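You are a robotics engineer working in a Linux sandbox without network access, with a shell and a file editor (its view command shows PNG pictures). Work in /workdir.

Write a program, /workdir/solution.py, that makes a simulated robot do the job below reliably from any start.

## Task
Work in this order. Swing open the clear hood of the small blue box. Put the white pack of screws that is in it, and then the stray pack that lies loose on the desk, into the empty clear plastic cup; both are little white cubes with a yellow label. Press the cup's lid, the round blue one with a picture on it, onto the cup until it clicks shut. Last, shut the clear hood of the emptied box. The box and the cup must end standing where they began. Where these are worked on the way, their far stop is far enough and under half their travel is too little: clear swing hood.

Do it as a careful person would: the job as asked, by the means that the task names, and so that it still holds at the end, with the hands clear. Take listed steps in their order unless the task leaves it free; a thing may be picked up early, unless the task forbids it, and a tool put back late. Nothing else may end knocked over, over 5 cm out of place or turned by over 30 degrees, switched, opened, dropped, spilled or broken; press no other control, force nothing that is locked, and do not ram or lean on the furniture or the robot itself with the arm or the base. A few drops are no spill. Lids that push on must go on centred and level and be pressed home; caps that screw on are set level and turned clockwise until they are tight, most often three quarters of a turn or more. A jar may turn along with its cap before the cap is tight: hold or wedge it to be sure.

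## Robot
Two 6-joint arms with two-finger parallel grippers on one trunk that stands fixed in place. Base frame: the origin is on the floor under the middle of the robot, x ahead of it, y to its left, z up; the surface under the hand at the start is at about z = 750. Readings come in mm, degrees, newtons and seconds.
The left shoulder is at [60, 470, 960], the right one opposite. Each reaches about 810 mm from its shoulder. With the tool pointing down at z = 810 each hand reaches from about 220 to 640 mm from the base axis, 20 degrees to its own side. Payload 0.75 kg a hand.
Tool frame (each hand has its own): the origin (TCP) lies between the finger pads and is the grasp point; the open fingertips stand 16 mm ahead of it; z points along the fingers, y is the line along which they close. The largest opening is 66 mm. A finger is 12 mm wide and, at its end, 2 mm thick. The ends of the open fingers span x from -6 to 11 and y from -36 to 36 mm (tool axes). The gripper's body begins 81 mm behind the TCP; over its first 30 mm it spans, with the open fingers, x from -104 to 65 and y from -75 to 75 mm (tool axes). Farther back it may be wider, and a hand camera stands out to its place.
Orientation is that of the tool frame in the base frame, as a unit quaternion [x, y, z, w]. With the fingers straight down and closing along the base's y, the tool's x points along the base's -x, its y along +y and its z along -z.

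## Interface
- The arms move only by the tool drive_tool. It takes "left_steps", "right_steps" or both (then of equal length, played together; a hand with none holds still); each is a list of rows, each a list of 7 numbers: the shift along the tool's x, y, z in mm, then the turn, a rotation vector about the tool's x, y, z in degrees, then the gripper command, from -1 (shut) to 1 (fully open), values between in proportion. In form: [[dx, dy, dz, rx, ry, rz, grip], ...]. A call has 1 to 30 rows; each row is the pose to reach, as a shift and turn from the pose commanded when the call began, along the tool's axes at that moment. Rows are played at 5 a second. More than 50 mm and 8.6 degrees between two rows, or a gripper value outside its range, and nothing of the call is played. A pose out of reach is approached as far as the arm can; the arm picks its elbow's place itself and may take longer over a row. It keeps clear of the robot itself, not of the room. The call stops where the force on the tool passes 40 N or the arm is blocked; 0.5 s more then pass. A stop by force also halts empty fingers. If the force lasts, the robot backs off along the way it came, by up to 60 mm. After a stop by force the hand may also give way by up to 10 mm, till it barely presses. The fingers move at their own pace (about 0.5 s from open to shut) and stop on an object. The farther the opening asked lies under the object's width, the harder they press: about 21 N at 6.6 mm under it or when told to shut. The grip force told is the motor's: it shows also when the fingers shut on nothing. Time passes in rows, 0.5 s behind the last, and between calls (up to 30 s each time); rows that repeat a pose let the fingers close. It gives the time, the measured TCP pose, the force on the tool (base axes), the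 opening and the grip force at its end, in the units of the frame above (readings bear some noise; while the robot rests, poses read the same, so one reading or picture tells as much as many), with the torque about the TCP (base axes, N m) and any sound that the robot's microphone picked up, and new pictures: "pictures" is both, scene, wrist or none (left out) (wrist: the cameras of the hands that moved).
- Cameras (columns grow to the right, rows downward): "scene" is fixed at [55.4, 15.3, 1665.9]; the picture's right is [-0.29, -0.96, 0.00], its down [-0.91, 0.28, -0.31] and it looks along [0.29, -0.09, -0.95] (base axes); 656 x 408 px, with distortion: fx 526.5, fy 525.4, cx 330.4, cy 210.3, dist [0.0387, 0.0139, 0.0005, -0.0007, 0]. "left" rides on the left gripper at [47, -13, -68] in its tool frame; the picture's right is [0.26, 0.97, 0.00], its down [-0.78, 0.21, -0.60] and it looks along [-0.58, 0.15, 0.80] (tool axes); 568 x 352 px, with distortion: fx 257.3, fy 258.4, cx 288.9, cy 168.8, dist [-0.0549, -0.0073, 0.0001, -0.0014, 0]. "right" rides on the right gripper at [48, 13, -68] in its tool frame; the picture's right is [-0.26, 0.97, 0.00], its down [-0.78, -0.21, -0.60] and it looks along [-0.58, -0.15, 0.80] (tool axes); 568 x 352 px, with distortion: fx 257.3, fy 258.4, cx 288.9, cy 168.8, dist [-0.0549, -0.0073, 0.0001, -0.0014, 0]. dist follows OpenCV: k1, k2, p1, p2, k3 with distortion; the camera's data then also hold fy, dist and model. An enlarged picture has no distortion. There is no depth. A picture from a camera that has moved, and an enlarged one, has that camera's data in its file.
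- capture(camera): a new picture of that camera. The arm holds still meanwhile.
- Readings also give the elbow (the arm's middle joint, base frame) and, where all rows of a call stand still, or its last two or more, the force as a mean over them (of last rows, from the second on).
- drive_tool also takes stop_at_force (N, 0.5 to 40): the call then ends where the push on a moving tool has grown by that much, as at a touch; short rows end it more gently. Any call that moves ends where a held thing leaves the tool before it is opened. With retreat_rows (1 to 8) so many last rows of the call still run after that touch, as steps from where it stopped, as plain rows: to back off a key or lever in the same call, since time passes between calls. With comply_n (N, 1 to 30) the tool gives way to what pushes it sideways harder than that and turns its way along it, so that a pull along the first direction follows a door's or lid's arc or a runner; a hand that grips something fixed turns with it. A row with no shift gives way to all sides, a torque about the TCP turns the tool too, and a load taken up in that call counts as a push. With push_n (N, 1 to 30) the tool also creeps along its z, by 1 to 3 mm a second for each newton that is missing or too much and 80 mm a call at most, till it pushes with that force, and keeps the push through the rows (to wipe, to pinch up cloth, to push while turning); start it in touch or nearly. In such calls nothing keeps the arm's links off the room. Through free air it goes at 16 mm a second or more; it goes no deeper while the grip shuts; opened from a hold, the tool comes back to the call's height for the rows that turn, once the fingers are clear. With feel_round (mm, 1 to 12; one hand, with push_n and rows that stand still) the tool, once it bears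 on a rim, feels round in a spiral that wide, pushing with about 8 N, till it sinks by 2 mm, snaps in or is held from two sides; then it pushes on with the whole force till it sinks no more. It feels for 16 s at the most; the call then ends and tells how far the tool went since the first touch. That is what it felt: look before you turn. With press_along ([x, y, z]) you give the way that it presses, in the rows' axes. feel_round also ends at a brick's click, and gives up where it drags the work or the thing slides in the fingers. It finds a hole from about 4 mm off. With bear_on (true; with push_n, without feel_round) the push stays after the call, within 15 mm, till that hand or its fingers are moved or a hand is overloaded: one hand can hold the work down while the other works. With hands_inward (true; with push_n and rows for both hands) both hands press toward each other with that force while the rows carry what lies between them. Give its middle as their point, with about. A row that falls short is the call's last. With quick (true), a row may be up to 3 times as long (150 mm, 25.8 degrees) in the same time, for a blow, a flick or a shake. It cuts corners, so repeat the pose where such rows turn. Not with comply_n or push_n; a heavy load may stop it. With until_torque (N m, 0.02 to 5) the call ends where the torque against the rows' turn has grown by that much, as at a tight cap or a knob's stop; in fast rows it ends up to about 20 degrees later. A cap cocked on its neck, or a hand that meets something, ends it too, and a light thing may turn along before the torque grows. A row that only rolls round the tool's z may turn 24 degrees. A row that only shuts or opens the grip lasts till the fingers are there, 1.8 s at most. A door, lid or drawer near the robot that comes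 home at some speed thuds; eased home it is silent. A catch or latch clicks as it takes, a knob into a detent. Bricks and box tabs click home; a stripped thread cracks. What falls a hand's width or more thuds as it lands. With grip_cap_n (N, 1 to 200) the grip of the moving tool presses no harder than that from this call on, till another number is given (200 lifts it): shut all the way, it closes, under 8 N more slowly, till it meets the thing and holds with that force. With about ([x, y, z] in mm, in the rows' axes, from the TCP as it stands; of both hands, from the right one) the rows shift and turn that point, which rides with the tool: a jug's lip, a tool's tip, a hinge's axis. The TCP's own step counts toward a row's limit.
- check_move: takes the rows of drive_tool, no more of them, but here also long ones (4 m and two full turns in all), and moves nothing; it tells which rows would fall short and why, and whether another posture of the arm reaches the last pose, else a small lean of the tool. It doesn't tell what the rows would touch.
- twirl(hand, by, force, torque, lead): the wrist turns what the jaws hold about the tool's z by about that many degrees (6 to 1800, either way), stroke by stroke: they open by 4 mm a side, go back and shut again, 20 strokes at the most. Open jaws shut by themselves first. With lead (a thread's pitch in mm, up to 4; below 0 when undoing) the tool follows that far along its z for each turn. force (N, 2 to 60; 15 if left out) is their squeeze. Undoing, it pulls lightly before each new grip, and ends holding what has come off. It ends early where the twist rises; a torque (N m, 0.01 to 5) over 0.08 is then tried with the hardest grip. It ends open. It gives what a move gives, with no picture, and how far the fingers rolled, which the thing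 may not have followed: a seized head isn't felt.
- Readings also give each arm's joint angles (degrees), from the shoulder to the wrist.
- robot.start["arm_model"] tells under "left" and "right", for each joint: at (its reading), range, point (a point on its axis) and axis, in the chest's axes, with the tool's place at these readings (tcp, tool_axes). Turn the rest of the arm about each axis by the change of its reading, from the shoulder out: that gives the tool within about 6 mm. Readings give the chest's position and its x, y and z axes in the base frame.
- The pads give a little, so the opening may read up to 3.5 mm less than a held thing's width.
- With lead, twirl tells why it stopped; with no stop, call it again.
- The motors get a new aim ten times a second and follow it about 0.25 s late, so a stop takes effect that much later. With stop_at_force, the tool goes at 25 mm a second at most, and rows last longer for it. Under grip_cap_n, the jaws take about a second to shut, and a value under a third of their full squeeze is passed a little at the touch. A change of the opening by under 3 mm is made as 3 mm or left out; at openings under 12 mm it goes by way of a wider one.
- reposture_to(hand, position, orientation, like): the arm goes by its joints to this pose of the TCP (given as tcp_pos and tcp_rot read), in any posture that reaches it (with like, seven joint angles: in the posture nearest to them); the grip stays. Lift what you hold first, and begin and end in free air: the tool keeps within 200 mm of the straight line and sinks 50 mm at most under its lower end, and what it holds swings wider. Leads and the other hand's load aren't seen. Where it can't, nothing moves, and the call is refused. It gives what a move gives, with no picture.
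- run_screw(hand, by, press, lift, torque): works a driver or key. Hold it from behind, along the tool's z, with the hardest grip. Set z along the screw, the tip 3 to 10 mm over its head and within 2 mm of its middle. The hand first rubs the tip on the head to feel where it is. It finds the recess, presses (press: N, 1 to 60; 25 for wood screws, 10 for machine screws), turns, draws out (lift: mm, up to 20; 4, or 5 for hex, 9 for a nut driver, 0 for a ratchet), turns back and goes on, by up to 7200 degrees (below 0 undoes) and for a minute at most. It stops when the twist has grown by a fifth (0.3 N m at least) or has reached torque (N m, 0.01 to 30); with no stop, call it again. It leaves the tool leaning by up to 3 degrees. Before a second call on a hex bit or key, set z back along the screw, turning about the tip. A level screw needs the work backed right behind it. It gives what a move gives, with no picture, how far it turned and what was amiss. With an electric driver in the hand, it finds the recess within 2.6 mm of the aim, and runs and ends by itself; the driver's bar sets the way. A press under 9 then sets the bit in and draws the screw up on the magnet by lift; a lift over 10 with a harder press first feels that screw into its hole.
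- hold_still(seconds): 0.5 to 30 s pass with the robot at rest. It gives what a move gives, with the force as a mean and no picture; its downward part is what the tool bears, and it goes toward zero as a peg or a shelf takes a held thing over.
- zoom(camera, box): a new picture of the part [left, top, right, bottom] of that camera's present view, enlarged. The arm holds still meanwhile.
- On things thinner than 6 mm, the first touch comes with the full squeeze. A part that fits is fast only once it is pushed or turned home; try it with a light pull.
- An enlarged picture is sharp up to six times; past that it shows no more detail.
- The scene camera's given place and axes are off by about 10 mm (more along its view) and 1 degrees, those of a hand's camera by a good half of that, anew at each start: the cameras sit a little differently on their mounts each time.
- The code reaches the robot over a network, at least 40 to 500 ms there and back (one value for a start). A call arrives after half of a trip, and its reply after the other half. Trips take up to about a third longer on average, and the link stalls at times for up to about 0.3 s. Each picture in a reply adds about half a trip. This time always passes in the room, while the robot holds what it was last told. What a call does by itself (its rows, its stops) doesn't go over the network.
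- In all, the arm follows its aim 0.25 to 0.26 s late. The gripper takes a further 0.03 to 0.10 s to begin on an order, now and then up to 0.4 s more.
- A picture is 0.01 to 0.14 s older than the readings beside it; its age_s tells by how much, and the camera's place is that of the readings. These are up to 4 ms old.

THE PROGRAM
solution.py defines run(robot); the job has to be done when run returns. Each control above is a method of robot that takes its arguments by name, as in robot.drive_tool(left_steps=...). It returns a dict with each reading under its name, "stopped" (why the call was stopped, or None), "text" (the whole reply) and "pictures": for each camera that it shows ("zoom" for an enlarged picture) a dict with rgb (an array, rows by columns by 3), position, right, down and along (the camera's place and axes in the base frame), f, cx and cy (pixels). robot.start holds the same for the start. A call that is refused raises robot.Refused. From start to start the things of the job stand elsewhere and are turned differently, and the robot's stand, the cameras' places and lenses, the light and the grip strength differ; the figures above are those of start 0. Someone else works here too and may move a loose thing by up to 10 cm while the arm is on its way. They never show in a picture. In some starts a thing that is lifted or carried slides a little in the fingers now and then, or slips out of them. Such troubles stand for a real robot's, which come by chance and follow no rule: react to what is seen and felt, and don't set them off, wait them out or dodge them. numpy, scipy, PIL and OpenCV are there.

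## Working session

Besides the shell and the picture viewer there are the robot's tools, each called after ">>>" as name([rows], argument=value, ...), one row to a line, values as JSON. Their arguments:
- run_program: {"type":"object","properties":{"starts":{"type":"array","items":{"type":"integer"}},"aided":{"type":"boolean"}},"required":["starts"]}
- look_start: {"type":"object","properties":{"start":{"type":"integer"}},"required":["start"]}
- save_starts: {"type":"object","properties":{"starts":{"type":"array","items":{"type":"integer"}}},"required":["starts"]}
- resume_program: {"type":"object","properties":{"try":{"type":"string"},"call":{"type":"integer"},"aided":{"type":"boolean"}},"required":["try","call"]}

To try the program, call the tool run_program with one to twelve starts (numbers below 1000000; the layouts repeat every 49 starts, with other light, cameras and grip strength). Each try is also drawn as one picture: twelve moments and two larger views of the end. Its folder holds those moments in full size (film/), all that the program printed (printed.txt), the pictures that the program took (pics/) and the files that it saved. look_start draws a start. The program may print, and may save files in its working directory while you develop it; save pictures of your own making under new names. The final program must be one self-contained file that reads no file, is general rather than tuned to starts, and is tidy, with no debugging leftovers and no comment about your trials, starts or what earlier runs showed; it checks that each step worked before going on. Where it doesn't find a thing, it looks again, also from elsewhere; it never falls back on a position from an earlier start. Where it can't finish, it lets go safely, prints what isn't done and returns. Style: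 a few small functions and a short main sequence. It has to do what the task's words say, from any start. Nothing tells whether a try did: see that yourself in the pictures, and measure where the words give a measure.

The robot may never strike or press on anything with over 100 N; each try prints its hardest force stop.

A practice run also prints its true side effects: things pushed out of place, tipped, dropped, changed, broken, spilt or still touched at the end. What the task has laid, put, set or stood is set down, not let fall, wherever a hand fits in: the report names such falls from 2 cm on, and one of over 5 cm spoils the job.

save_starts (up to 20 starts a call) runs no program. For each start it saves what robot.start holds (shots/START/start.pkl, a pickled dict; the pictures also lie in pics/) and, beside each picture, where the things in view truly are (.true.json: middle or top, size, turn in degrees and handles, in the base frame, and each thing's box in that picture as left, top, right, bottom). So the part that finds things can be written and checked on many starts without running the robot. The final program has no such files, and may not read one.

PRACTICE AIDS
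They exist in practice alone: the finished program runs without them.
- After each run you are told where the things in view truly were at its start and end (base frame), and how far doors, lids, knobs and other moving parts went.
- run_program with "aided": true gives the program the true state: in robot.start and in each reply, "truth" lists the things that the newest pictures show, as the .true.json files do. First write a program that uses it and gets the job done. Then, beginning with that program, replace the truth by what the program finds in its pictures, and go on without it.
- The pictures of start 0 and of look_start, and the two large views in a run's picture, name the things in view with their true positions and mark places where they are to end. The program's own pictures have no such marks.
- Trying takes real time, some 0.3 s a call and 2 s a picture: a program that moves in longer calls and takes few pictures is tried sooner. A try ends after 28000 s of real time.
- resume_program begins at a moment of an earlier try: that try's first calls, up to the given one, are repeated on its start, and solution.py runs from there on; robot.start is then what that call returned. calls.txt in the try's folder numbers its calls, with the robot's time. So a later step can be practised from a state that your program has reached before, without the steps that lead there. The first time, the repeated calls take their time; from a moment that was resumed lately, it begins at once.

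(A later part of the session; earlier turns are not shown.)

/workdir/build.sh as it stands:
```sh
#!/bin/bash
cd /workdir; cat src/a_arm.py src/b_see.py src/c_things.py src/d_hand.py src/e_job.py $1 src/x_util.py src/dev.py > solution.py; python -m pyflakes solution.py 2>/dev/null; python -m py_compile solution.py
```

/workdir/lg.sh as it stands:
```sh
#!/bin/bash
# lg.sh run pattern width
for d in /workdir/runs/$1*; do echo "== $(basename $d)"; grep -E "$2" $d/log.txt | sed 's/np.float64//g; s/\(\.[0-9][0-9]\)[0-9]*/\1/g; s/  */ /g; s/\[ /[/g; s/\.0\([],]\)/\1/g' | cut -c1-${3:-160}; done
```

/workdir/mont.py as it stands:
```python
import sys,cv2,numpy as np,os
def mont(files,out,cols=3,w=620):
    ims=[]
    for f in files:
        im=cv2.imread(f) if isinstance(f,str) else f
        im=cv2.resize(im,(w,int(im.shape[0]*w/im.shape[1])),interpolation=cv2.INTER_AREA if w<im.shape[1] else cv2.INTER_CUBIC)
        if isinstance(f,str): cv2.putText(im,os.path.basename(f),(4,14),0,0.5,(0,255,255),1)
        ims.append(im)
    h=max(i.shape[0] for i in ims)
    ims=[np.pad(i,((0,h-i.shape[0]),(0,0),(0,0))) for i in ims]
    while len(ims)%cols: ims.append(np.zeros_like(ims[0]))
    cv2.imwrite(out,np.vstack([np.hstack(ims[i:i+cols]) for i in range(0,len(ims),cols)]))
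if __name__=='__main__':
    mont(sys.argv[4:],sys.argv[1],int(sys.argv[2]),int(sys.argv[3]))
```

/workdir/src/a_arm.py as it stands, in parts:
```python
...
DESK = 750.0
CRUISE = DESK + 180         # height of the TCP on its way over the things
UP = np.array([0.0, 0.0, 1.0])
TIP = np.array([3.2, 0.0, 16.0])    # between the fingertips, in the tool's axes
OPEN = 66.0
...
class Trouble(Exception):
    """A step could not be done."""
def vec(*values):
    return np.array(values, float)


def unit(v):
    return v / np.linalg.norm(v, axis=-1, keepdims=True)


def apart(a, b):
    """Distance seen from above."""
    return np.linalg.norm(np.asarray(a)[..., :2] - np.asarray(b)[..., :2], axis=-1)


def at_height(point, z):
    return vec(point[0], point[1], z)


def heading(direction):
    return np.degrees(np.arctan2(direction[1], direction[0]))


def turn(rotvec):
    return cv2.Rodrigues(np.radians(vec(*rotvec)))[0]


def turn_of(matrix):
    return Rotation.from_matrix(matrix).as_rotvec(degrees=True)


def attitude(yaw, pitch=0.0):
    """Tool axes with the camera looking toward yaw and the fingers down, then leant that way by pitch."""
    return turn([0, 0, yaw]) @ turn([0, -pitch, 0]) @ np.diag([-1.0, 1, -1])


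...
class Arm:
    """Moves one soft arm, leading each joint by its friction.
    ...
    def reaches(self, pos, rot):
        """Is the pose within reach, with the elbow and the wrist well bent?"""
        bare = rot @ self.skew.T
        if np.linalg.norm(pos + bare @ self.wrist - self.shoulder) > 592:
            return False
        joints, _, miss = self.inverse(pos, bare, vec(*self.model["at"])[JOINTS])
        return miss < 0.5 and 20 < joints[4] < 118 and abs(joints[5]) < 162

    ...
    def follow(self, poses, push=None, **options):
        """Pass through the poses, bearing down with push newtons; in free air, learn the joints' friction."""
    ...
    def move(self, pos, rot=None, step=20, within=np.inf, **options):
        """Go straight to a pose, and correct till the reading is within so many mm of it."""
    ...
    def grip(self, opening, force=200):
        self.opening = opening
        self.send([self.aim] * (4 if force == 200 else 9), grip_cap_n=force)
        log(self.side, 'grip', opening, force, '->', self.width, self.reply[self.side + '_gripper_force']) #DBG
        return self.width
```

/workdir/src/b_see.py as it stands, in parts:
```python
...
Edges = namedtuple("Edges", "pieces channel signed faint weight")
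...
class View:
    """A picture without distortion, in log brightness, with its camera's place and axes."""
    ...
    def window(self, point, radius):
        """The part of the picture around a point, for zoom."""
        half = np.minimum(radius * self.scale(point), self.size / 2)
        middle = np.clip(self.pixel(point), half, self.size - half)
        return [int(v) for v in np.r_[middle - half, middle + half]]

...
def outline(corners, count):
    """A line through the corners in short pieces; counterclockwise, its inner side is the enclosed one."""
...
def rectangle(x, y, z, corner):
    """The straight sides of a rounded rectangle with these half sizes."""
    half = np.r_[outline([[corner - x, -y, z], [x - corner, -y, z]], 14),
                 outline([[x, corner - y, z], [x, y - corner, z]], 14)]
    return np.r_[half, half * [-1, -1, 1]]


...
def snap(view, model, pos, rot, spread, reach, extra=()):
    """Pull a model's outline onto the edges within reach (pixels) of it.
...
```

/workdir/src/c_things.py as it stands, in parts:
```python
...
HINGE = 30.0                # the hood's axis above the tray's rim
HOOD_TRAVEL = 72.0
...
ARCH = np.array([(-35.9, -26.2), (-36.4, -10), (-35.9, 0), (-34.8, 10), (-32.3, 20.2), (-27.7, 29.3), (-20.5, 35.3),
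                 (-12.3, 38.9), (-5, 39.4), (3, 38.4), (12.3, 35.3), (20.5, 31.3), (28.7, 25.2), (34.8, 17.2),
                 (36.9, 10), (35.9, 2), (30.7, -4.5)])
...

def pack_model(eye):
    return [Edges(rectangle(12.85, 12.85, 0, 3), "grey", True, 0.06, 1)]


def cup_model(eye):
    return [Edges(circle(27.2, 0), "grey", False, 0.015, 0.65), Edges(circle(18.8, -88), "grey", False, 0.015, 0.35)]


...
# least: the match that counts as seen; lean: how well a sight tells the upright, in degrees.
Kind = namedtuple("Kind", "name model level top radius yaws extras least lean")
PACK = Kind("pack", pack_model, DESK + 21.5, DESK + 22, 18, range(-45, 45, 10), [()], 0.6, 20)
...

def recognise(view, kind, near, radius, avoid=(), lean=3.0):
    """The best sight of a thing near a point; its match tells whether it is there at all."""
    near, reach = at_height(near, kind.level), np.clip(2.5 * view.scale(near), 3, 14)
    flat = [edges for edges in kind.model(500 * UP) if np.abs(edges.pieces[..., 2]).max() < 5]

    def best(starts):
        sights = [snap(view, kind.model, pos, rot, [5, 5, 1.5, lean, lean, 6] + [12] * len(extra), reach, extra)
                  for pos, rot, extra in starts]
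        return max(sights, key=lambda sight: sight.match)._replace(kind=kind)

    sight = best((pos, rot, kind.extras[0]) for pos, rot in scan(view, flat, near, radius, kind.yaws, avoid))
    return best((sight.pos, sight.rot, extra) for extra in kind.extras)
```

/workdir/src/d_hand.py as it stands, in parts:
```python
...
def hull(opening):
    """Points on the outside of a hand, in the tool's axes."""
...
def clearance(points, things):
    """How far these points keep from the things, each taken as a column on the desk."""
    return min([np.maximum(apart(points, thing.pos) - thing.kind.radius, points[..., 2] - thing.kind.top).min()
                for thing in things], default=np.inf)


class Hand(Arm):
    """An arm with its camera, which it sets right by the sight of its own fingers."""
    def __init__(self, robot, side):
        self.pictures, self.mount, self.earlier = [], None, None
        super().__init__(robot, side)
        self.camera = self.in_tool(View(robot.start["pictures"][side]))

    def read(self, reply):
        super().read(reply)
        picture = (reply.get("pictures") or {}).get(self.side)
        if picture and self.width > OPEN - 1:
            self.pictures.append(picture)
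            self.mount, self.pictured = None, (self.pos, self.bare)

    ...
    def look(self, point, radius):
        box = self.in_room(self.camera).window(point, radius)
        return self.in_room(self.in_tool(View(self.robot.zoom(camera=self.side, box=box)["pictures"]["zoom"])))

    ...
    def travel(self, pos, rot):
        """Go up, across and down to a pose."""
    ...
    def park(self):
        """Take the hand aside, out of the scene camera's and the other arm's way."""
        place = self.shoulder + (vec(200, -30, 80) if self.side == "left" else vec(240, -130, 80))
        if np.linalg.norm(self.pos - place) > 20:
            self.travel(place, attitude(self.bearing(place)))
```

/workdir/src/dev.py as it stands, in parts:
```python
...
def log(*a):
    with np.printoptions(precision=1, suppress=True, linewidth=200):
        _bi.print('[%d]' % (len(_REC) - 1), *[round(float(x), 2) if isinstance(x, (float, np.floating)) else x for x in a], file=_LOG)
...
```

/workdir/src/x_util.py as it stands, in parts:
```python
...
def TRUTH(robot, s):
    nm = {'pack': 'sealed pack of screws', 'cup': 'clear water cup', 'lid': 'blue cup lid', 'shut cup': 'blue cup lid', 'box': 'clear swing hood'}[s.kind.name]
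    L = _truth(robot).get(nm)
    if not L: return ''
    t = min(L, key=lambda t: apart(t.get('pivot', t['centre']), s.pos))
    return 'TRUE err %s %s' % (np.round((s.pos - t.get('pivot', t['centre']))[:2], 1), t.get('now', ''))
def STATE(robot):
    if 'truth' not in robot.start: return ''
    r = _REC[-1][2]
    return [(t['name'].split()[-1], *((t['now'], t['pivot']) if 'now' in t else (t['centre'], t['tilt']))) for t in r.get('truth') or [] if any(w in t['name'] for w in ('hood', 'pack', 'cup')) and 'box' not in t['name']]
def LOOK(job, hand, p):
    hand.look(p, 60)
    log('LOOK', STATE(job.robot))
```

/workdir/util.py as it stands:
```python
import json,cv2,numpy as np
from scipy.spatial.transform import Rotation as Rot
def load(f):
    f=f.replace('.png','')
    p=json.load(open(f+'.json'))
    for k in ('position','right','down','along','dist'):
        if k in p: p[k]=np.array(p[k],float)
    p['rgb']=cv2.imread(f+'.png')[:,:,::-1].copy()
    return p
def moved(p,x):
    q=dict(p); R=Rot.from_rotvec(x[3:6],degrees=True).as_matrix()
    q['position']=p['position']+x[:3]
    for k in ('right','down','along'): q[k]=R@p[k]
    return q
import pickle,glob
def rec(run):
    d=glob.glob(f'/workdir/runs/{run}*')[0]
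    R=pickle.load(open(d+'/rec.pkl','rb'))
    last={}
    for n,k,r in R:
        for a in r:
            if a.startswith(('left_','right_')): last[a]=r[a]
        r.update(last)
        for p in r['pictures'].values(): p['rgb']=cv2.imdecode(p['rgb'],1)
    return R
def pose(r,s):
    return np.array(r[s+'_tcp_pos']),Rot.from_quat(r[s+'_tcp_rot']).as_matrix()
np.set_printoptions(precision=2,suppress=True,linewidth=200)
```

```bash
cd /workdir
cat > src/e_job.py <<'E'


# ---------------------------------------------------------------- finding things and ways to them

class Job:
    """The two hands, where the things were last seen, and where the box and the cup began."""

    def __init__(self, robot):
        self.robot, self.things, self.homes, self.misses = robot, {}, {}, []
        self.wanted = {"box": [BOX], "lid": [LID, FALLEN], "stray": [PACK, TIPPED], "cup": [CUP]}
        self.left, self.right = Hand(robot, "left"), Hand(robot, "right")

    def use(self, hand):
        (self.right if hand is self.left else self.left).park()
        return hand

    def others(self, *names):
        return [thing for name, thing in self.things.items() if name not in names]

    def see(self, hand, name, radius=20):
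        try:
            self.things[name] = hand.sight(self.things[name], radius)
        except Trouble:
            self.misses.append((name, self.things[name].pos))
            raise
        return self.things[name]


def must(value, complaint):
    if value is None or value is False:
        raise Trouble(complaint)
    return value


def survey(job):
    """Find the things in enlarged views of the scene camera."""
    job.left.park()
    job.right.park()
    overview = View(job.robot.capture(camera="scene")["pictures"]["scene"])
    centres = [vec(x, y, DESK + 50) for x in (290, 490) for y in (-400, -200, 0, 200)]
    tiles = [View(job.robot.zoom(camera="scene", box=overview.window(centre, 160))["pictures"]["zoom"])
             for centre in centres]
    found = {}
    for name, kinds in job.wanted.items():
        sights = [recognise(tile, kind, centre, 145, found.values(), 0.7)
                  for tile, centre in zip(tiles, centres) for kind in kinds]

        def merit(sight):
            missed = sum(apart(sight.pos, pos) < 45 for missing, pos in job.misses if missing == name)
            return sight.match * 0.8 ** missed - min(apart(sight.pos, job.things.get(name, sight).pos), 100) / 800

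        sight = max(sights, key=merit)
        log('survey', name, sight.kind.level, sight.pos, np.array(sorted(s.match for s in sights)[-6:]) * 100, TRUTH(job.robot, sight)) #DBG
        found[name] = sight._replace(pos=at_height(sight.pos, sight.kind.level), rot=turn([0, 0, heading(sight.rot[:, 0])]))
    job.things.update(found)


def choose(hand, places, rots, things, opening):
    """The first attitude in which the hand reaches each place of its fingertips and keeps clear of the things."""
    points = hull(opening) - TIP
    for margin in (16, 7):
        for rot in rots:
            tcps = [place - rot @ TIP for place in places]
            if all(clearance(place + points @ rot.T, things) > margin for place in places) and all(
                    hand.reaches(pos, rot) for pos in tcps + [at_height(tcp, CRUISE) for tcp in tcps]):
                return rot
    return None


def attitudes(hand, point, pitches, yaws=range(0, 360, 15)):
    """Attitudes in the order of liking: upright first, and facing away from the shoulder."""
    bearing = hand.bearing(point)
    pairs = [((yaw - bearing + 180) % 360 - 180, pitch) for yaw in yaws for pitch in pitches]
    return [attitude(bearing + yaw, pitch) for yaw, pitch in sorted(pairs, key=lambda p: abs(p[0]) + 10 * abs(p[1]))]


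def home_in(job, hand, name, rot, gaps):
    """Come down on a thing along the fingers, looking at it from each of these distances."""
    thing = job.things[name]
    hand.travel(thing.pos - gaps[0] * rot[:, 2], rot)
    thing = job.see(hand, name, 55)
    for gap in gaps[1:]:
        hand.move(thing.pos - gap * rot[:, 2], rot)
        thing = job.see(hand, name)
    return thing


def on_box(box, x, z):
    """A point in the box's middle plane, measured from the hood's axis."""
    return box.pos + box.rot @ [x, 0, HINGE + z]


def free_spots(job, name, near, room):
    """Places on the desk before the box with this much room round them, the nearest first."""
    box = job.things["box"]
    spots = [vec(box.pos[0] + x, box.pos[1] + y, DESK) for x in range(-170, -49, 20) for y in range(-400, 1, 20)]
    return sorted((spot for spot in spots if clearance(spot, job.others(name)) > room), key=lambda spot: apart(spot, near))


# ---------------------------------------------------------------- the hood

def arch(angle):
    return outline(np.insert(ARCH, 1, 0, 1), 240)[:, 0] @ turn([0, angle, 0]).T


def astride(job, lean):
    """The left hand with one finger before the hood and one behind it, leant back about the hood's axis."""
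    box = job.things["box"]
    for pitch in (0, 10, 20, 30):
        if job.left.reaches(on_box(box, 20, 45), box.rot @ turn([0, -20, 0]) @ attitude(-90, pitch)):
            return box.rot @ turn([0, -lean, 0]) @ attitude(-90, pitch)
    raise Trouble("the box is out of reach")


def view_box(job):
    """Look at the box from the side, where the hood's angle shows."""
    hand = job.use(job.left)
    hand.opening = OPEN
    fresh = apart(hand.pos, job.things["box"].pos) > 90
    for offset in ([-45, 0, 150], [-20, 0, 105])[not fresh:]:
        rot = astride(job, 25)
        hand.travel(on_box(job.things["box"], 0, -15) - rot @ offset, rot)
        box = job.see(hand, "box", 45 if fresh else 30)
    job.homes.setdefault("box", box.pos)
    return box


def twist_hood(job, leans, push):
    """Bear down with the open fingers astride the hood and turn it past its catch; tells if that clicked."""
    hand, box = job.left, job.things["box"]
    points = arch(box.extra[0] + leans[0])
    level = max(z for z in np.arange(0, 35, 0.5) if np.ptp(points[points[:, 2] > z, 0]) > OPEN)
    chord = points[points[:, 2] > level, 0]

    def pose(lean, gap=0):
        rot, seat = astride(job, lean), turn([0, -lean, 0]) @ [(chord.min() + chord.max()) / 2, 0, level + gap]
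        return on_box(box, seat[0], seat[2]) - rot @ TIP, rot

    hand.move(*pose(leans[0], 32))
    hand.move(*pose(leans[0], 5), 6)
    hand.follow([pose(leans[0])] * 2, push / 3)
    clicks = hand.clicks
    for lean in np.arange(*leans, 3 * np.sign(leans[1] - leans[0])):
        hand.follow([pose(lean)], push)
        log('twist', lean, hand.pos - pose(lean)[0], vec(*hand.reply['left_contact_force']), STATE(job.robot)[:1]) #DBG
        if hand.clicks > clicks:
            break
    hand.follow([pose(lean)] * 2, 4)
    hand.move(*pose(lean, 32), 6)
    return hand.clicks > clicks


def roll_hood(job, first, last):
    """Take the loose hood along with the shut fingertips, from one angle off the upright to another."""
    hand, box, rot = job.left, job.things["box"], astride(job, 25)
    points = arch(box.extra[0])
    radius = np.interp(first, np.degrees(np.arctan2(points[:, 0], points[:, 2])), np.linalg.norm(points, axis=1))

    def pose(angle, gap):
        x, _, z = turn([0, angle, 0]) @ UP * (radius + gap)
        return on_box(box, x, z) - rot @ TIP, rot

    hand.opening = 0
    hand.move(*pose(first, 22))
    hand.move(*pose(first, 4), 6)
    hand.follow([pose(angle, -5) for angle in np.r_[first, np.linspace(first, last, 15)]], 0)
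    log('roll', last, hand.pos - pose(last, 0)[0], vec(*hand.reply['left_contact_force']), STATE(job.robot)[:1]) #DBG
    hand.move(*pose(last, 20), 6)
    hand.move(at_height(hand.pos, DESK + 125))


def open_hood(job):
    clear_the_way(job)
    pushes = iter((18, 25, 29, 29))
    for _ in range(9):
        angle = view_box(job).extra[0]
        if angle > HOOD_TRAVEL - 7:
            return
        if angle < 10:
            twist_hood(job, (42, 19), must(next(pushes, None), "the hood's catch does not give"))
        else:
            roll_hood(job, 6, 6 + min(45, HOOD_TRAVEL + 8 - angle))
    raise Trouble("the hood does not open")


def shut_hood(job):
    pushes, clicks = iter((14, 22, 28)), job.left.clicks
    for _ in range(9):
        angle = view_box(job).extra[0]
        if angle < 5 and job.left.clicks > clicks:
            return
        if angle < 14:
            twist_hood(job, (20, 34 + angle), must(next(pushes, None), "the hood's catch does not take"))
        else:
            roll_hood(job, -8, -8 - min(42, angle))
    raise Trouble("the hood does not shut")


# ---------------------------------------------------------------- taking and setting down

def close_on(job, hand, name, force):
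    """Shut the fingers on a thing and note how it sits in them."""
    thing = job.things[name]
    width = hand.grip(0, force)
    must(thing.kind.width - 8 < width < thing.kind.width + 3, f"the {name} is not in the fingers")
    hand.load = name, (thing.pos - hand.pos) @ hand.rot


def release(job, hand, back):
    """Open the fingers where they are and draw them back; the thing is taken to stand where it was held."""
    (name, offset), hand.load = hand.load, None
    thing = job.things[name]
    job.things[name] = thing._replace(pos=at_height(hand.pos + hand.rot @ offset, thing.kind.level))
    hand.grip(min(hand.width + 16, OPEN))
    hand.move(hand.pos + back, step=8)
    hand.opening = OPEN


def set_down(job, hand, pitch):
    """Set what the hand holds on a free spot of the desk, where the right hand can take it from above."""
    name, offset = hand.load
    kind = job.wanted[name][-1] if name == "lid" else PACK
    for spot in free_spots(job, name, hand.pos, 50):
        if choose(job.right, [spot + 10 * UP], attitudes(job.right, spot, [0], range(0, 360, 45)), job.others(name), OPEN) is None:
            continue
        rot = choose(hand, [spot + 10 * UP], attitudes(hand, spot, [pitch]), job.others(name), OPEN)
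        if rot is not None:
            break
    else:
        raise Trouble(f"there is no room for the {name}")
    place = at_height(spot, kind.level + 2) - rot @ offset
    hand.travel(place + 25 * UP, rot)
    hand.move(place, rot, 6)
    LOOK(job, hand, spot) #DBG
    job.things[name] = job.things[name]._replace(kind=kind, rot=turn([0, 0, heading(rot[:, 1])]))
    release(job, hand, 45 * UP)


def pinch(job, hand, name, rot, depth, force):
    """Take a round thing by its rim; the fingers come down beside it and slide in level."""
    hand.opening = OPEN
    thing = home_in(job, hand, name, rot, (110, 55))
    aside = 24 * unit(at_height(rot[:, 0], 0))
    hand.move(thing.pos + aside + 8 * UP - rot @ TIP, rot)
    hand.move(thing.pos + aside - depth * UP - rot @ TIP, rot, 6, within=1.5)
    thing = job.see(hand, name, 10)
    hand.move(thing.pos - depth * UP - rot @ TIP, rot, 5)
    LOOK(job, hand, thing.pos) #DBG
    close_on(job, hand, name, force)


# ---------------------------------------------------------------- the packs

def unbox(job):
    """Draw the pack out from under the open hood and set it on the desk."""
    if "pack" in job.wanted:
        return
    hand = job.use(job.left)
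    box = home_in(job, hand, "box", job.things["box"].rot @ attitude(0, 30), (150, 105))
    job.things["pack"] = box._replace(kind=BOXED, pos=at_height(box.pos, BOXED.level))
    pack = job.see(hand, "pack", 25)
    inside = (pack.pos - box.pos) @ box.rot
    log('pack in box', inside, heading(box.rot.T @ pack.rot[:, 0])) #DBG
    rot = box.rot @ attitude(0, 57)
    grasp = on_box(box, min(inside[0] - 2, -6), -23) + box.rot[:, 1] * inside[1] - rot @ [0, 0, 16]
    hand.opening = 40
    hand.move(grasp - 75 * rot[:, 2], rot)
    hand.move(grasp - 35 * rot[:, 2], rot, within=1.5)
    LOOK(job, hand, pack.pos) #DBG
    hand.move(grasp, rot, 6)
    LOOK(job, hand, pack.pos) #DBG
    close_on(job, hand, "pack", 14)
    job.wanted["pack"] = [PACK, TIPPED]
    hand.move(grasp - 60 * rot[:, 2] + 2 * UP, rot, 6)
    LOOK(job, hand, hand.pos + 16 * rot[:, 2]) #DBG
    set_down(job, hand, 50)


def take_pack(job, hand, name):
    pack = job.things[name]
    rots = attitudes(hand, pack.pos, (0, 15, 30), heading(pack.rot[:, 0]) + np.arange(4) * 90)
    rot = must(choose(hand, [pack.pos - 10 * UP], rots, job.others(name), 44), f"no way to the {name}")
    hand.opening = OPEN
    pack = home_in(job, hand, name, rot, (160, 90, 45))
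    rot = turn([0, 0, (heading(pack.rot[:, 0]) - heading(rot[:, 1]) + 45) % 90 - 45]) @ rot
    grasp = at_height(pack.pos, pack.kind.top - 11) - rot @ TIP
    hand.opening = 44
    hand.move(grasp - 20 * rot[:, 2], rot, within=1.5)
    hand.move(grasp, rot, 6)
    close_on(job, hand, name, 14)
    hand.move(grasp + 30 * UP, rot, 8)
    LOOK(job, hand, hand.pos + 16 * rot[:, 2]) #DBG


def over_cup(job):
    cup = job.things["cup"]
    return choose(job.right, [cup.pos - 12 * UP], attitudes(job.right, cup.pos, (0, 10)), job.others("cup"), OPEN)


def put_in_cup(job, name):
    bring_cup(job)
    hand = job.use(job.right)
    take_pack(job, hand, name)
    rot = must(over_cup(job), "no way to the cup")
    cup = home_in(job, hand, "cup", rot, (105, 60))
    hand.move(cup.pos + 20 * UP - rot @ TIP, rot, within=1.5)
    hand.move(cup.pos - 14 * UP - rot @ TIP, rot, 6)
    LOOK(job, hand, cup.pos) #DBG
    must(hand.width > 15, f"the {name} has left the fingers")
    hand.grip(hand.width + 6)
    hand.load = None
    del job.things[name], job.wanted[name]
    hand.move(cup.pos + 40 * UP - rot @ TIP, rot, 8)
    hand.opening = OPEN
    hand.move(cup.pos + 70 * UP, rot)
    LOOK(job, hand, cup.pos) #DBG


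# ---------------------------------------------------------------- the cup and its lid

def in_the_way(job, thing):
    """Would the left hand meet this thing while it works at the box?"""
    box = job.things["box"]
    poses = [(on_box(box, -12, 12), astride(job, 42)), (on_box(box, -10, -23), box.rot @ attitude(0, 57))]
    return min(clearance(tips + (hull(OPEN) - TIP) @ rot.T, [thing]) for tips, rot in poses) < 22


def carry_cup(job, spots):
    """Carry the cup, just clear of the desk, to the first of these spots that has a free way."""
    cup, hand = job.things["cup"], job.use(job.right)
    for spot in spots:
        way = np.linspace(cup.pos, at_height(spot, cup.pos[2]), 12)
        if clearance(at_height(way.T, 0).T if False else way * [1, 1, 0] + DESK * UP, job.others("cup")) > cup.kind.radius + 6:
            rot = choose(hand, way[[0, 6, -1]] - 10 * UP, attitudes(hand, cup.pos, range(0, 51, 10)), job.others("cup"), OPEN)
            if rot is not None:
                break
    else:
        raise Trouble("there is no way for the cup")
    pinch(job, hand, "cup", rot, 9 if cup.kind is SEALED else 12, 8)
    job.homes.setdefault("cup", job.things["cup"].pos)
    start, place = hand.pos, hand.pos + at_height(spot - job.things["cup"].pos, 0)
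    hand.move(start + 15 * UP, rot, 5)
    hand.move(place + 15 * UP, rot, 10)
    hand.move(place, rot, 4)
    LOOK(job, hand, at_height(spot, 840)) #DBG
    release(job, hand, -30 * unit(at_height(-rot[:, 0], 0)))
    hand.move(hand.pos + 50 * UP)
    home_in(job, hand, "cup", rot, [55])


def bring_cup(job, aside=False):
    """Stand the cup where the right hand can work on it, if it isn't there."""
    cup = job.things["cup"]
    if aside or over_cup(job) is None:
        spots = [spot for spot in free_spots(job, "cup", cup.pos, 70) if not in_the_way(job, cup._replace(pos=spot))
                 and job.right.reaches(at_height(spot, CRUISE + 20), attitude(job.right.bearing(spot)))]
        carry_cup(job, spots)


def clear_the_way(job):
    bring_cup(job, in_the_way(job, job.things["cup"]))


def return_cup(job):
    home = job.homes.get("cup")
    if home is not None and apart(home, job.things["cup"].pos) > 8:
        carry_cup(job, [home])


def lay_lid(job):
    """Take the lid and set it on the cup, centred and level."""
    bring_cup(job)
    hand = job.use(job.right)
    above = must(over_cup(job), "no way to the cup")
    cup, lid = home_in(job, hand, "cup", above, (90, 35)), job.things["lid"]
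    rot = must(choose(hand, [lid.pos - 9 * UP], attitudes(hand, lid.pos, (0, 10, 20)), job.others("lid"), OPEN), "no way to the lid")
    pinch(job, hand, "lid", rot, 9, 15)
    lid = job.things["lid"]
    hand.move(hand.pos + 30 * UP, rot, 6)
    hand.travel(cup.pos + 45 * UP, above)
    middle = hand.pos + hand.rot @ hand.load[1]
    held = snap(hand.look(middle, 45), lid_model, middle, hand.rot @ rot.T, [3, 3, 3, 5, 5, .01], 12)
    offset, axes = (held.pos - hand.pos) @ hand.rot, hand.rot.T @ held.rot
    log('held', offset, hand.load[1], turn_of(held.rot), held.match) #DBG
    rot = turn(np.degrees(np.cross(above @ axes[:, 2], UP))) @ above
    seat = at_height(cup.pos, SEALED.level) - rot @ offset
    hand.move(seat + 12 * UP, rot, 6, within=1)
    LOOK(job, hand, cup.pos) #DBG
    hand.move(seat + 1 * UP, rot, 3)
    clicks = hand.clicks
    for push in (4, 8, 12, 16, 20, 24, 28):
        hand.follow([(seat, rot)] * 2, push)
        log('lid', push, hand.pos - seat, vec(*hand.reply['right_contact_force']), hand.width, STATE(job.robot)) #DBG
        if hand.clicks > clicks or hand.pos[2] < seat[2] - 5:
            break
    hand.follow([(hand.pos, rot)] * 2, 0)
    hand.load = None
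    hand.grip(OPEN)
    hand.move(hand.pos + 50 * UP, rot, 8)
    job.things["stand"] = job.things.pop("lid")
    del job.wanted["lid"]
    job.wanted["cup"] = [SEALED]
    job.things["cup"] = cup._replace(kind=SEALED, pos=at_height(cup.pos, SEALED.level))
    job.sealed = hand.clicks > clicks


def press_lid(job):
    hand = job.use(job.right)
    rot = must(over_cup(job), "no way to the cup")
    cup = home_in(job, hand, "cup", rot, [50])
    if job.sealed:
        return
    touch, clicks = cup.pos - rot @ TIP, hand.clicks
    hand.opening = 30
    hand.move(touch + 15 * UP, rot, within=1.5)
    hand.move(touch + 2 * UP, rot, 4)
    for push in range(4, 33, 4):
        hand.follow([(touch, rot)] * 2, push)
        log('press', push, hand.pos - touch, vec(*hand.reply['right_contact_force']), hand.width, STATE(job.robot)) #DBG
        if hand.clicks > clicks:
            break
    hand.follow([(touch, rot)] * 2, 4)
    hand.move(touch + 40 * UP, rot, 8)
    hand.opening = OPEN
    job.sealed = must(hand.clicks > clicks, "the lid does not click")


def run(robot):
    job = Job(robot)
    survey(job)
    open_hood(job)
    unbox(job)
    put_in_cup(job, "pack")
    put_in_cup(job, "stray")
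    lay_lid(job)
    press_lid(job)
    shut_hood(job)
    return_cup(job)
    job.left.park()
    job.right.park()
E
python - <<'E'
s=open('/workdir/src/e_job.py').read()
s=s.replace("clearance(at_height(way.T, 0).T if False else way * [1, 1, 0] + DESK * UP,","clearance(way * [1, 1, 0] + DESK * UP,")
open('/workdir/src/e_job.py','w').write(s)
s=open('/workdir/src/c_things.py').read()
s=s.replace('''def pack_model(eye):
    return [Edges(rectangle(12.85, 12.85, 0, 3), "grey", True, 0.06, 1)]
''','''def pack_model(eye):
    return [Edges(rectangle(12.85, 12.85, 0, 3), "grey", True, 0.06, 1)]


def tipped_pack_model(eye):
    return [Edges(rectangle(12.85, 10.85, 0, 3), "grey", True, 0.06, 1)]
''')
old=s[s.index('Kind = namedtuple'):s.index('def recognise')]
new='''Kind = namedtuple("Kind", "name model level top radius width yaws extras least lean")
PACK = Kind("pack", pack_model, DESK + 21.5, DESK + 22, 18, 26, range(-45, 45, 10), [()], 0.6, 20)
BOXED = PACK._replace(level=PACK.level + 4)
TIPPED = BOXED._replace(model=tipped_pack_model, top=DESK + 26, yaws=range(-90, 90, 10))
CUP = Kind("cup", cup_model, DESK + 89.5, DESK + 90, 28, 54, [0], [()], 0.3, 1.0)
LID = Kind("lid", lid_model, DESK + 116, DESK + 116, 32, 63, [0], [()], 0.5, 0.4)
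FALLEN = LID._replace(level=DESK + 7, top=DESK + 7)
SEALED = LID._replace(name="shut cup", level=DESK + 93, top=DESK + 93)
BOX = Kind("box", box_model, DESK + 8, DESK + 82, 55, 77, range(-24, 25, 6), [(a,) for a in range(0, 73, 18)], 0.35, 1.0)


'''
s=s.replace(old,new)
open('/workdir/src/c_things.py','w').write(s)
s=open('/workdir/src/d_hand.py').read()
s=s.replace("self.pictures, self.mount, self.earlier = [], None, None","self.pictures, self.mount, self.earlier, self.load = [], None, None, None")
open('/workdir/src/d_hand.py','w').write(s)
E
./build.sh
```

```text
(no output)
```

>>> run_program(starts=[23], aided=true)

```text
start 23: the program ran to its end; ended at 196 s after 110 calls; force stops 0; side effects: water cup was pushed out of place; spare screws is still touched; water cup is still touched; picture: runs/016_start23/film.png
truly, at the start (base frame, mm): clear swing hood middle [468.0, 75.0, 803.0], turned to -0.0 degrees (shut 0.0, open 72.0); sealed pack of screws middle [467.0, 75.0, 765.0], turned -90.0 degrees; clear water cup middle [300.0, -184.0, 795.0], turned 178.0 degrees; sealed pack of screws middle [292.0, -349.0, 761.0], turned 48.0 degrees; blue cup lid middle [430.0, -250.0, 863.0], turned -90.0 degrees; white talc bottle middle [430.0, -250.0, 803.0], turned -90.0 degrees; blue bottle cap middle [538.0, 279.0, 1061.0], turned -50.0 degrees; blue swing-hood box middle [479.0, 75.0, 772.0], turned -90.0 degrees; large water bottle middle [538.0, 279.0, 907.0], turned -50.0 degrees; loudspeaker module middle [534.0, -168.0, 755.0], turned -87.0 degrees; used tissue wad middle [596.0, -201.0, 753.0]; white phone battery middle [583.0, -146.0, 755.0], turned -87.0 degrees; red precision screwdriver middle [609.0, -46.0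, 754.0], turned -131.0 degrees; opened grey phone middle [597.0, -145.0, 753.0], turned -87.0 degrees; short side strap middle [522.0, -459.0, 757.0]; green main board middle [616.0, -300.0, 755.0], turned 112.0 degrees
truly, at the end (base frame, mm): clear swing hood middle [482.0, 77.0, 797.0], turned to 71.7 degrees (shut 0.0, open 72.0); sealed pack of screws middle [291.0, -350.0, 848.0], turned -132.0 degrees; clear water cup middle [291.0, -351.0, 818.0], turned 166.0 degrees; sealed pack of screws middle [292.0, -349.0, 761.0], turned 48.0 degrees; blue cup lid middle [430.0, -250.0, 863.0], turned -90.0 degrees; white talc bottle cap middle [430.0, -250.0, 855.0], turned -90.0 degrees; white talc bottle middle [430.0, -250.0, 803.0], turned -90.0 degrees; short side strap middle [522.0, -459.0, 757.0]; black head mount plate middle [524.0, -494.0, 758.0], turned -86.0 degrees; loudspeaker module middle [534.0, -168.0, 755.0], turned -87.0 degrees; blue bottle cap middle [538.0, 279.0, 1061.0], turned -50.0 degrees; black head strap middle [568.0, -496.0, 759.0]; green main board middle [616.0, -300.0, 755.0], turned 112.0 degrees; used tissue wad middle [596.0, -201.0, 753.0]; large water bottle middle [538.0, 279.0, 907.0], turned -50.0 degrees; white phone battery middle [583.0, -146.0, 755.0], turned -87.0 degrees
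truly, parts that move: clear swing hood turns from 0 (shut) to 72 (open) degrees: -0 at the start, -0 to 72 on the way, 71.7 at the end; warmer switch slides from 0 (shut) to 16 (open) mm: -0 at the start, -0 to -0 on the way, -0 at the end; watch bracelet end turns from 0 (shut) to 100 (open) degrees: -0 at the start, -0 to -0 on the way, -0 at the end
^
  File "solution.py", line 951, in run
    put_in_cup(job, "stray")
    ~~~~~~~~~~^^^^^^^^^^^^^^
  File "solution.py", line 820, in put_in_cup
    take_pack(job, hand, name)
    ~~~~~~~~~^^^^^^^^^^^^^^^^^
  File "solution.py", line 801, in take_pack
    pack = home_in(job, hand, name, rot, (160, 90, 45))
  File "solution.py", line 601, in home_in
    thing = job.see(hand, name)
  File "solution.py", line 539, in see
    self.things[name] = hand.sight(self.things[name], radius)
                        ~~~~~~~~~~^^^^^^^^^^^^^^^^^^^^^^^^^^^
  File "solution.py", line 496, in sight
    raise Trouble(f"the {thing.kind.name} is not where it was")
<run_path>.Trouble: the pack is not where it was
```

```bash
cd /workdir; ./lg.sh 016 "survey|twist|roll|SOUND|STOP|LOOK|pack in|grip|held|lid|press|->" 210
```

```text
== 016_start23
[13] survey box 758.0 [457.4 90. 757.5] [18.4 24.8 27.9 41.4 67.3 67.5] TRUE err [-14.6 15. ] -0.0
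[13] survey lid 866.0 [418.4 -232.8 865.6] [19. 19.6 27.5 68.1 85.5 85.9] TRUE err [-11.6 17.2] 
[13] survey stray 771.5 [281.9 -331.4 771.6] [66.2 66.3 71. 80.3 84.9 85. ] TRUE err [-10.1 17.6] 
[13] survey cup 839.5 [289. -167.9 839.5] [23.5 26.1 32. 34.2 37.7 63.1] TRUE err [-11. 16.1] 
[17] -> [474.5 78.8 758.3] skew [-2. 1.7 0.8] TRUE err [2.5 3.8] -0.0
[21] -> [471.5 76. 757.9] skew [-1.9 0.9 2.8] TRUE err [-0.5 1. ] -0.0
[25] twist 42 [-0.1 -0. -1.4] [2.3 -4.4 8.1] [('hood', 0.1, [473, 75, 788])]
[26] twist 39 [-1.8 0.2 -0.9] [-3.8 4. 7.3] [('hood', 0.1, [473, 75, 788])]
[27] twist 36 [-1.4 -0.4 -0.1] [-10.7 12.2 19.1] [('hood', 0.3, [473, 75, 788])]
[28] twist 33 [-0.4 -0.2 -0.9] [-7.7 8.3 16.8] [('hood', 7.3, [471, 76, 788])]
[29] twist 30 [-0.4 -0.8 -0.9] [-8.5 7.5 18. ] [('hood', 10.2, [472, 76, 788])]
[30] twist 27 [-0.4 -1.1 -0.9] [-9.9 8.8 18.1] [('hood', 13.4, [472, 76, 788])]
[31] twist 24 [-0.2 -1.5 -0.7] [-9. 9.1 18. ] [('hood', 16.4, [472, 76, 788])]
[32] twist 21 [0.1 -1.7 -0.6] [-10.5 9.9 18.4] [('hood', 19.4, [472, 76, 788])]
[36] -> [473.3 77.6 759.6] skew [-5.1 0.8 2.8] TRUE err [4.3 0.6] 18.8
[39] roll 51 [-2.6 -1.9 -3.4] [-12.6 15.6 1.5] [('hood', 60.5, [468, 78, 788])]
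[45] -> [474.4 77.2 759.2] skew [-5.7 0.5 3. ] TRUE err [6.4 -0.8] 60.5
[48] roll 28.99 [-1.8 -1.4 -2.4] [-13.8 14.2 2.6] [('hood', 72, [469, 77, 788])]
[54] -> [474.4 76.5 758.8] skew [-5.4 0.5 2.9] TRUE err [5.4 -0.5] 72.0
[56] -> [464.7 83.8 757.2] skew [-3.3 -1.4 1.7] TRUE err [-4.3 6.8] 72.0
[58] -> [467. 79.6 757.3] skew [-1.6 -2. 1.9] TRUE err [-2. 2.6] 72.0
[59] -> [460.1 79.6 773.8] skew [-1.6 -1.9 1.9] TRUE err [-0.9 2.6] 
[59] pack in box [-7. 0.4 16.5] -0.67
[63] LOOK [('hood', 72, [469, 77, 788]), ('screws', [461, 77, 765], 0), ('cup', [300, -184, 795], 0), ('screws', [292, -349, 761], 0)]
[65] LOOK [('hood', 72, [469, 77, 788]), ('screws', [461, 77, 765], 0), ('cup', [300, -184, 795], 0), ('screws', [292, -349, 761], 0)]
[66] left grip 0 14 -> 25.2 12.3
[68] LOOK [('hood', 71.7, [469, 77, 788]), ('screws', [412, 69, 803], 1), ('cup', [300, -184, 795], 0), ('screws', [292, -349, 761], 0), ('lid', [430, -250, 863], 0)]
[73] LOOK [('hood', 71.7, [469, 77, 788]), ('screws', [374, -7, 764], 7), ('cup', [300, -184, 795], 0), ('screws', [292, -349, 761], 0), ('lid', [430, -250, 863], 0)]
[74] left grip 41.2 200 -> 41.3 0.1
[81] -> [372.5 -7. 772.5] skew [-0. -0. 0.] TRUE err [2.5 0. ] 
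[83] -> [368.3 -4.6 771.7] skew [-1.7 0. 0.2] TRUE err [-1.7 2.4] 
[85] -> [368.9 -4. 771.3] skew [-1.6 -0.3 0.2] TRUE err [-1.1 3. ] 
[91] right grip 0 14 -> 25.2 11.7
[93] LOOK [('hood', 71.7, [469, 77, 788]), ('screws', [369, -8, 786], 1), ('cup', [300, -184, 795], 0), ('screws', [292, -349, 761], 0), ('lid', [430, -250, 863], 0)]
[96] -> [301. -182.1 837.4] skew [-1.7 -0. 0.2] TRUE err [1. 1.9] 
[98] -> [300.1 -182.6 837.1] skew [-1.8 0.5 0.4] TRUE err [0.1 1.4] 
[101] LOOK [('hood', 71.7, [469, 77, 788]), ('screws', [300, -182, 825], 14), ('cup', [300, -184, 795], 1), ('screws', [292, -349, 761], 0), ('lid', [430, -250, 863], 0)]
[102] right grip 31.2 200 -> 25.5 0.1
[105] LOOK [('hood', 71.7, [469, 77, 788]), ('screws', [297, -185, 893], 14), ('cup', [297, -186, 863], 0), ('screws', [292, -349, 761], 0), ('lid', [430, -250, 863], 0)]
[108] -> [291.7 -349.9 770. ] skew [-1.7 0.4 0.4] TRUE err [-0.3 -0.9] 
```

```bash
cd /workdir; cat > sh.py <<'E'
import sys
from dv import *
# sh.py run out cols width idx...
R=rec(sys.argv[1]); ims=[]
for i in sys.argv[5:]:
    r=R[int(i)][2]
    for c,p in r['pictures'].items():
        im=np.clip(255*(p['rgb'][...,::-1]/255.)**0.7,0,255).astype(np.uint8).copy(); cv2.putText(im,i,(5,25),0,1,(0,255,255),2); ims.append(im)
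mont(ims,sys.argv[2],int(sys.argv[3]),int(sys.argv[4]))
E
python sh.py 016 v/a.png 3 400 63 65 68 73 93 96 98 101 105; ./lg.sh 016 "^\[(9[4-9]|10[0-9])\] right (move|grip)" 200
```

```text
== 016_start23
[94] right move [367.2 -6.5 930. ] err [-0.7 0.8 -6.1] [-0.6 0.2 -0.2] F [0. -1.7 -10.2] w 25.2
[95] right move [289. -167.9 944.5] err [-1.3 2.8 3.3] [0.8 -0.2 -0. ] F [6.4 11.3 -3.7] w 25.2
[97] right move [301. -182.1 897.4] err [-0.2 -0.7 1.6] [0.3 0.1 0.2] F [1. 3. 6.3] w 25.2
[99] right move [301.7 -179.9 873.1] err [-0.3 -0.1 0.6] [0.1 0.2 0. ] F [2.7 1.7 6.2] w 25.2
[100] right move [301.7 -179.9 839.1] err [-0.5 0.3 -0.4] [0.1 0.1 0.1] F [2.7 2.2 10.6] w 25.2
[102] right grip 31.2 200 -> 25.5 0.1
[103] right move [301.7 -179.9 893.1] err [-2.1 -0.6 -0.6] [-0.1 0.1 0.2] F [0.3 0. -8.9] w 25.5
[104] right move [300.1 -182.6 907.1] err [-0.9 0. -0.3] [0.2 0.1 0.3] F [0.1 2.3 -9.3] w 25.5
[106] right move [299.2 -182.6 930. ] err [-0.3 -0.4 -0.7] [0.1 -0.1 0. ] F [-0.4 0.5 -9.8] w 25.5
[107] right move [281.9 -331.4 931.5] err [-0.6 -0.1 2.2] [0.5 -0.7 0.4] F [11.1 8.3 0.5] w 25.5
[109] right move [291.7 -349.9 860. ] err [1.2 1.3 2.1] [0.2 -0.1 -0. ] F [0.5 2.1 7.5] w 25.5
```

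View /workdir/v/a.png

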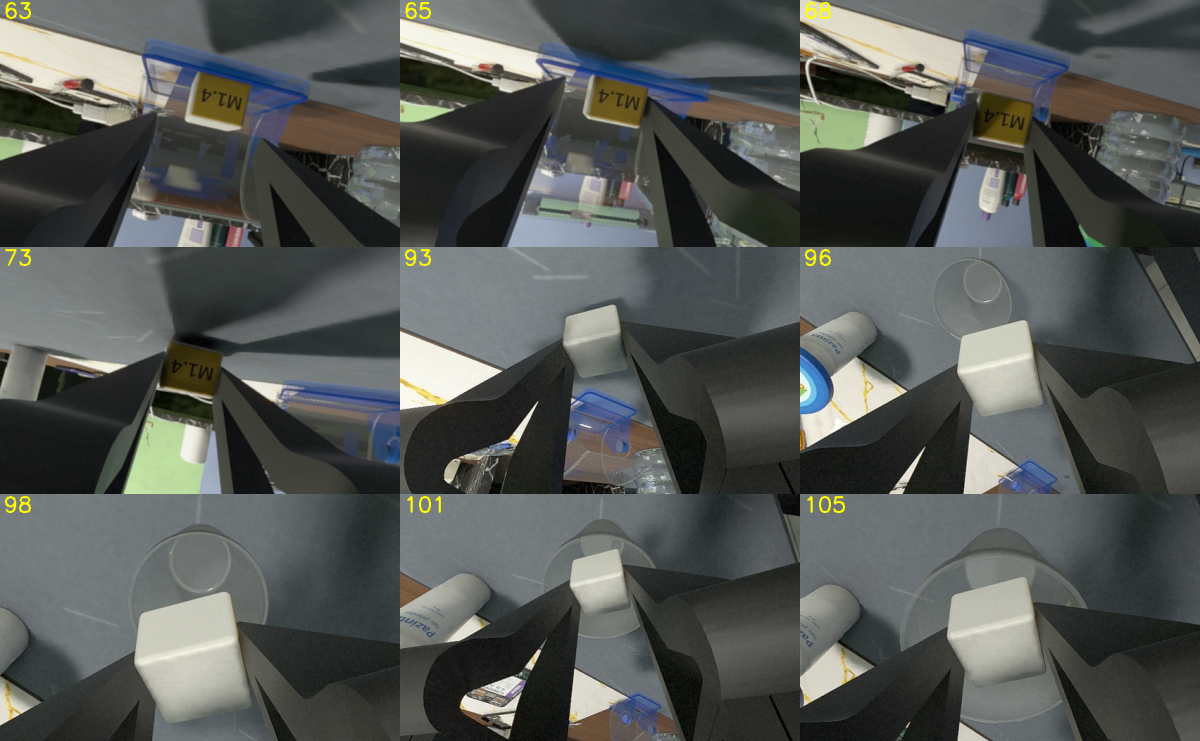

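```bash
cd /workdir; ./lg.sh 016 "sight|->|mount" 200 | head -40; ./lg.sh 014 "sight|->" 200
```

```text
== 016_start23
[16] left mount 6 [-4.5 3.4 -1.8] 0.8
[17] left sight box [469.2 73.8 757.4] [-2. 2.3 3. ] [2.3] 0.64
[17] -> [474.5 78.8 758.3] skew [-2. 1.7 0.8] TRUE err [2.5 3.8] -0.0
[20] left mount 8 [-4.3 3. -1.8] 0.8
[21] left sight box [472.5 77.5 757.9] [-0.1 0.2 2.7] [2.7] 0.64
[21] -> [471.5 76. 757.9] skew [-1.9 0.9 2.8] TRUE err [-0.5 1. ] -0.0
[36] left sight box [467.3 77.5 757.4] [-0. 3.5 1.7] [14.5] 0.61
[36] -> [473.3 77.6 759.6] skew [-5.1 0.8 2.8] TRUE err [4.3 0.6] 18.8
[45] left sight box [473.3 77.9 758.7] [0.2 0.7 1.7] [57.] 0.57
[45] -> [474.4 77.2 759.2] skew [-5.7 0.5 3. ] TRUE err [6.4 -0.8] 60.5
[54] left sight box [474.9 76.6 759. ] [0.1 -0.3 1.5] [68.7] 0.57
[54] -> [474.4 76.5 758.8] skew [-5.4 0.5 2.9] TRUE err [5.4 -0.5] 72.0
[56] left sight box [460.1 89.3 755.5] [2.7 2.1 3.4] [72.8] 0.54
[56] -> [464.7 83.8 757.2] skew [-3.3 -1.4 1.7] TRUE err [-4.3 6.8] 72.0
[58] left sight box [466. 82.6 756.6] [1.3 0.5 4.3] [72.2] 0.65
[58] -> [467. 79.6 757.3] skew [-1.6 -2. 1.9] TRUE err [-2. 2.6] 72.0
[59] left sight pack [460.1 79.5 773.8] [-0.6 -1.8 2.7] [] 0.85
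[59] -> [460.1 79.6 773.8] skew [-1.6 -1.9 1.9] TRUE err [-0.9 2.6] 
[66] left grip 0 14 -> 25.2 12.3
[74] left grip 41.2 200 -> 41.3 0.1
[80] right mount 5 [6.7 -0.3 -0.7] 0.79
[81] right sight pack [372.6 -7. 772.5] [-1.3 -0.9 -34.3] [] 0.84
[81] -> [372.5 -7. 772.5] skew [-0. -0. 0.] TRUE err [2.5 0. ] 
[83] right sight pack [370.7 -5.8 771.6] [0.3 -1.2 -34.1] [] 0.82
[83] -> [368.3 -4.6 771.7] skew [-1.7 0. 0.2] TRUE err [-1.7 2.4] 
[85] right sight pack [368.7 -4.2 771.3] [1. 0.3 -33.7] [] 0.81
[85] -> [368.9 -4. 771.3] skew [-1.6 -0.3 0.2] TRUE err [-1.1 3. ] 
[91] right grip 0 14 -> 25.2 11.7
[96] right sight cup [301.5 -181.7 837.4] [0.2 -0.3 0. ] [] 0.66
[96] -> [301. -182.1 837.4] skew [-1.7 -0. 0.2] TRUE err [1. 1.9] 
[98] right sight cup [300.4 -182.2 837.1] [0.6 -0.1 0.1] [] 0.56
[98] -> [300.1 -182.6 837.1] skew [-1.8 0.5 0.4] TRUE err [0.1 1.4] 
[102] right grip 31.2 200 -> 25.5 0.1
[108] right sight pack [291.5 -349.9 770. ] [-0.6 2.4 -42.2] [] 0.7
[108] -> [291.7 -349.9 770. ] skew [-1.7 0.4 0.4] TRUE err [-0.3 -0.9] 
[110] right sight pack [304.3 -335.4 773.4] [6.3 -2.3 -42. ] [] 0.48
== 014_start21
[17] left sight box [527.2 20.6 762.4] [-1.1 -0.2 1.3] [1.3] 0.58
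[17] -> [526.8 23. 761.3] skew [0.2 0.9 0.4] TRUE err [4.8 -2. ] -0.0
[21] left sight box [524.4 22.1 761.8] [0.3 -0.5 1.4] [2.] 0.59
[21] -> [522.5 19.8 761.5] skew [0.8 -0.4 2.1] TRUE err [0.5 -5.2] -0.0
[32] left sight box [521.1 16.8 760.9] [-0. 3. -0.7] [25.9] 0.55
[32] -> [526.1 16.8 763. ] skew [-1.9 -0.4 1.8] TRUE err [4.1 -5.2] 26.4
== 014_start23
[17] left sight box [469.6 74. 757.4] [-2.2 2.2 3. ] [2.4] 0.64
[17] -> [474.7 79.3 758.1] skew [-1.9 1.8 0.8] TRUE err [2.7 4.3] -0.0
[21] left sight box [472.4 77.5 757.6] [0. 0.2 2.7] [2.7] 0.63
[21] -> [471.2 75.5 757.5] skew [-1.8 0.7 3.2] TRUE err [-0.8 0.5] -0.0
[32] left sight box [468.4 77.2 757.8] [0.1 0.2 -0.7] [-0.7] 0.64
[32] -> [468.2 76.5 757.9] skew [-1.8 0.2 4.2] TRUE err [-0.8 -0.5] -0.0
[43] left sight box [464.7 79.1 757.7] [-0. 3.1 -2. ] [20.5] 0.64
[43] -> [470.3 78.8 760. ] skew [-4.8 0.1 4.4] TRUE err [3.3 -1.2] 21.9
[54] left sight box [469.6 77.5 758.5] [0.2 0.5 -2.6] [57.3] 0.56
[54] -> [470.7 77.5 758.9] skew [-5.3 0.1 4. ] TRUE err [5.7 -1.5] 60.7
[65] left sight box [470.5 77.4 758.9] [0. -0. -2.2] [68.4] 0.59
[65] -> [470.4 77.5 758.9] skew [-5.2 0.1 3.9] TRUE err [5.4 -1.5] 72.0
[74] left sight box [475.7 76.3 759.6] [-0.2 1.3 -2.5] [27.7] 0.61
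[74] -> [478. 76.6 760.6] skew [-6.4 0.3 4. ] TRUE err [7. -1.4] 31.5
[83] left sight box [479.5 74.5 760.3] [-0. -1.5 -2.2] [2.8] 0.66
[83] -> [476.5 73.9 759.3] skew [-5. -0. 4.9] TRUE err [4.5 -2.1] 5.6
[94] left sight box [485.4 70.2 760.7] [-0.4 -3.3 -3.3] [-0.5] 0.63
[94] -> [479.6 71. 758. ] skew [-2.1 0.3 4.9] TRUE err [-0.4 -2. ] -0.0
```

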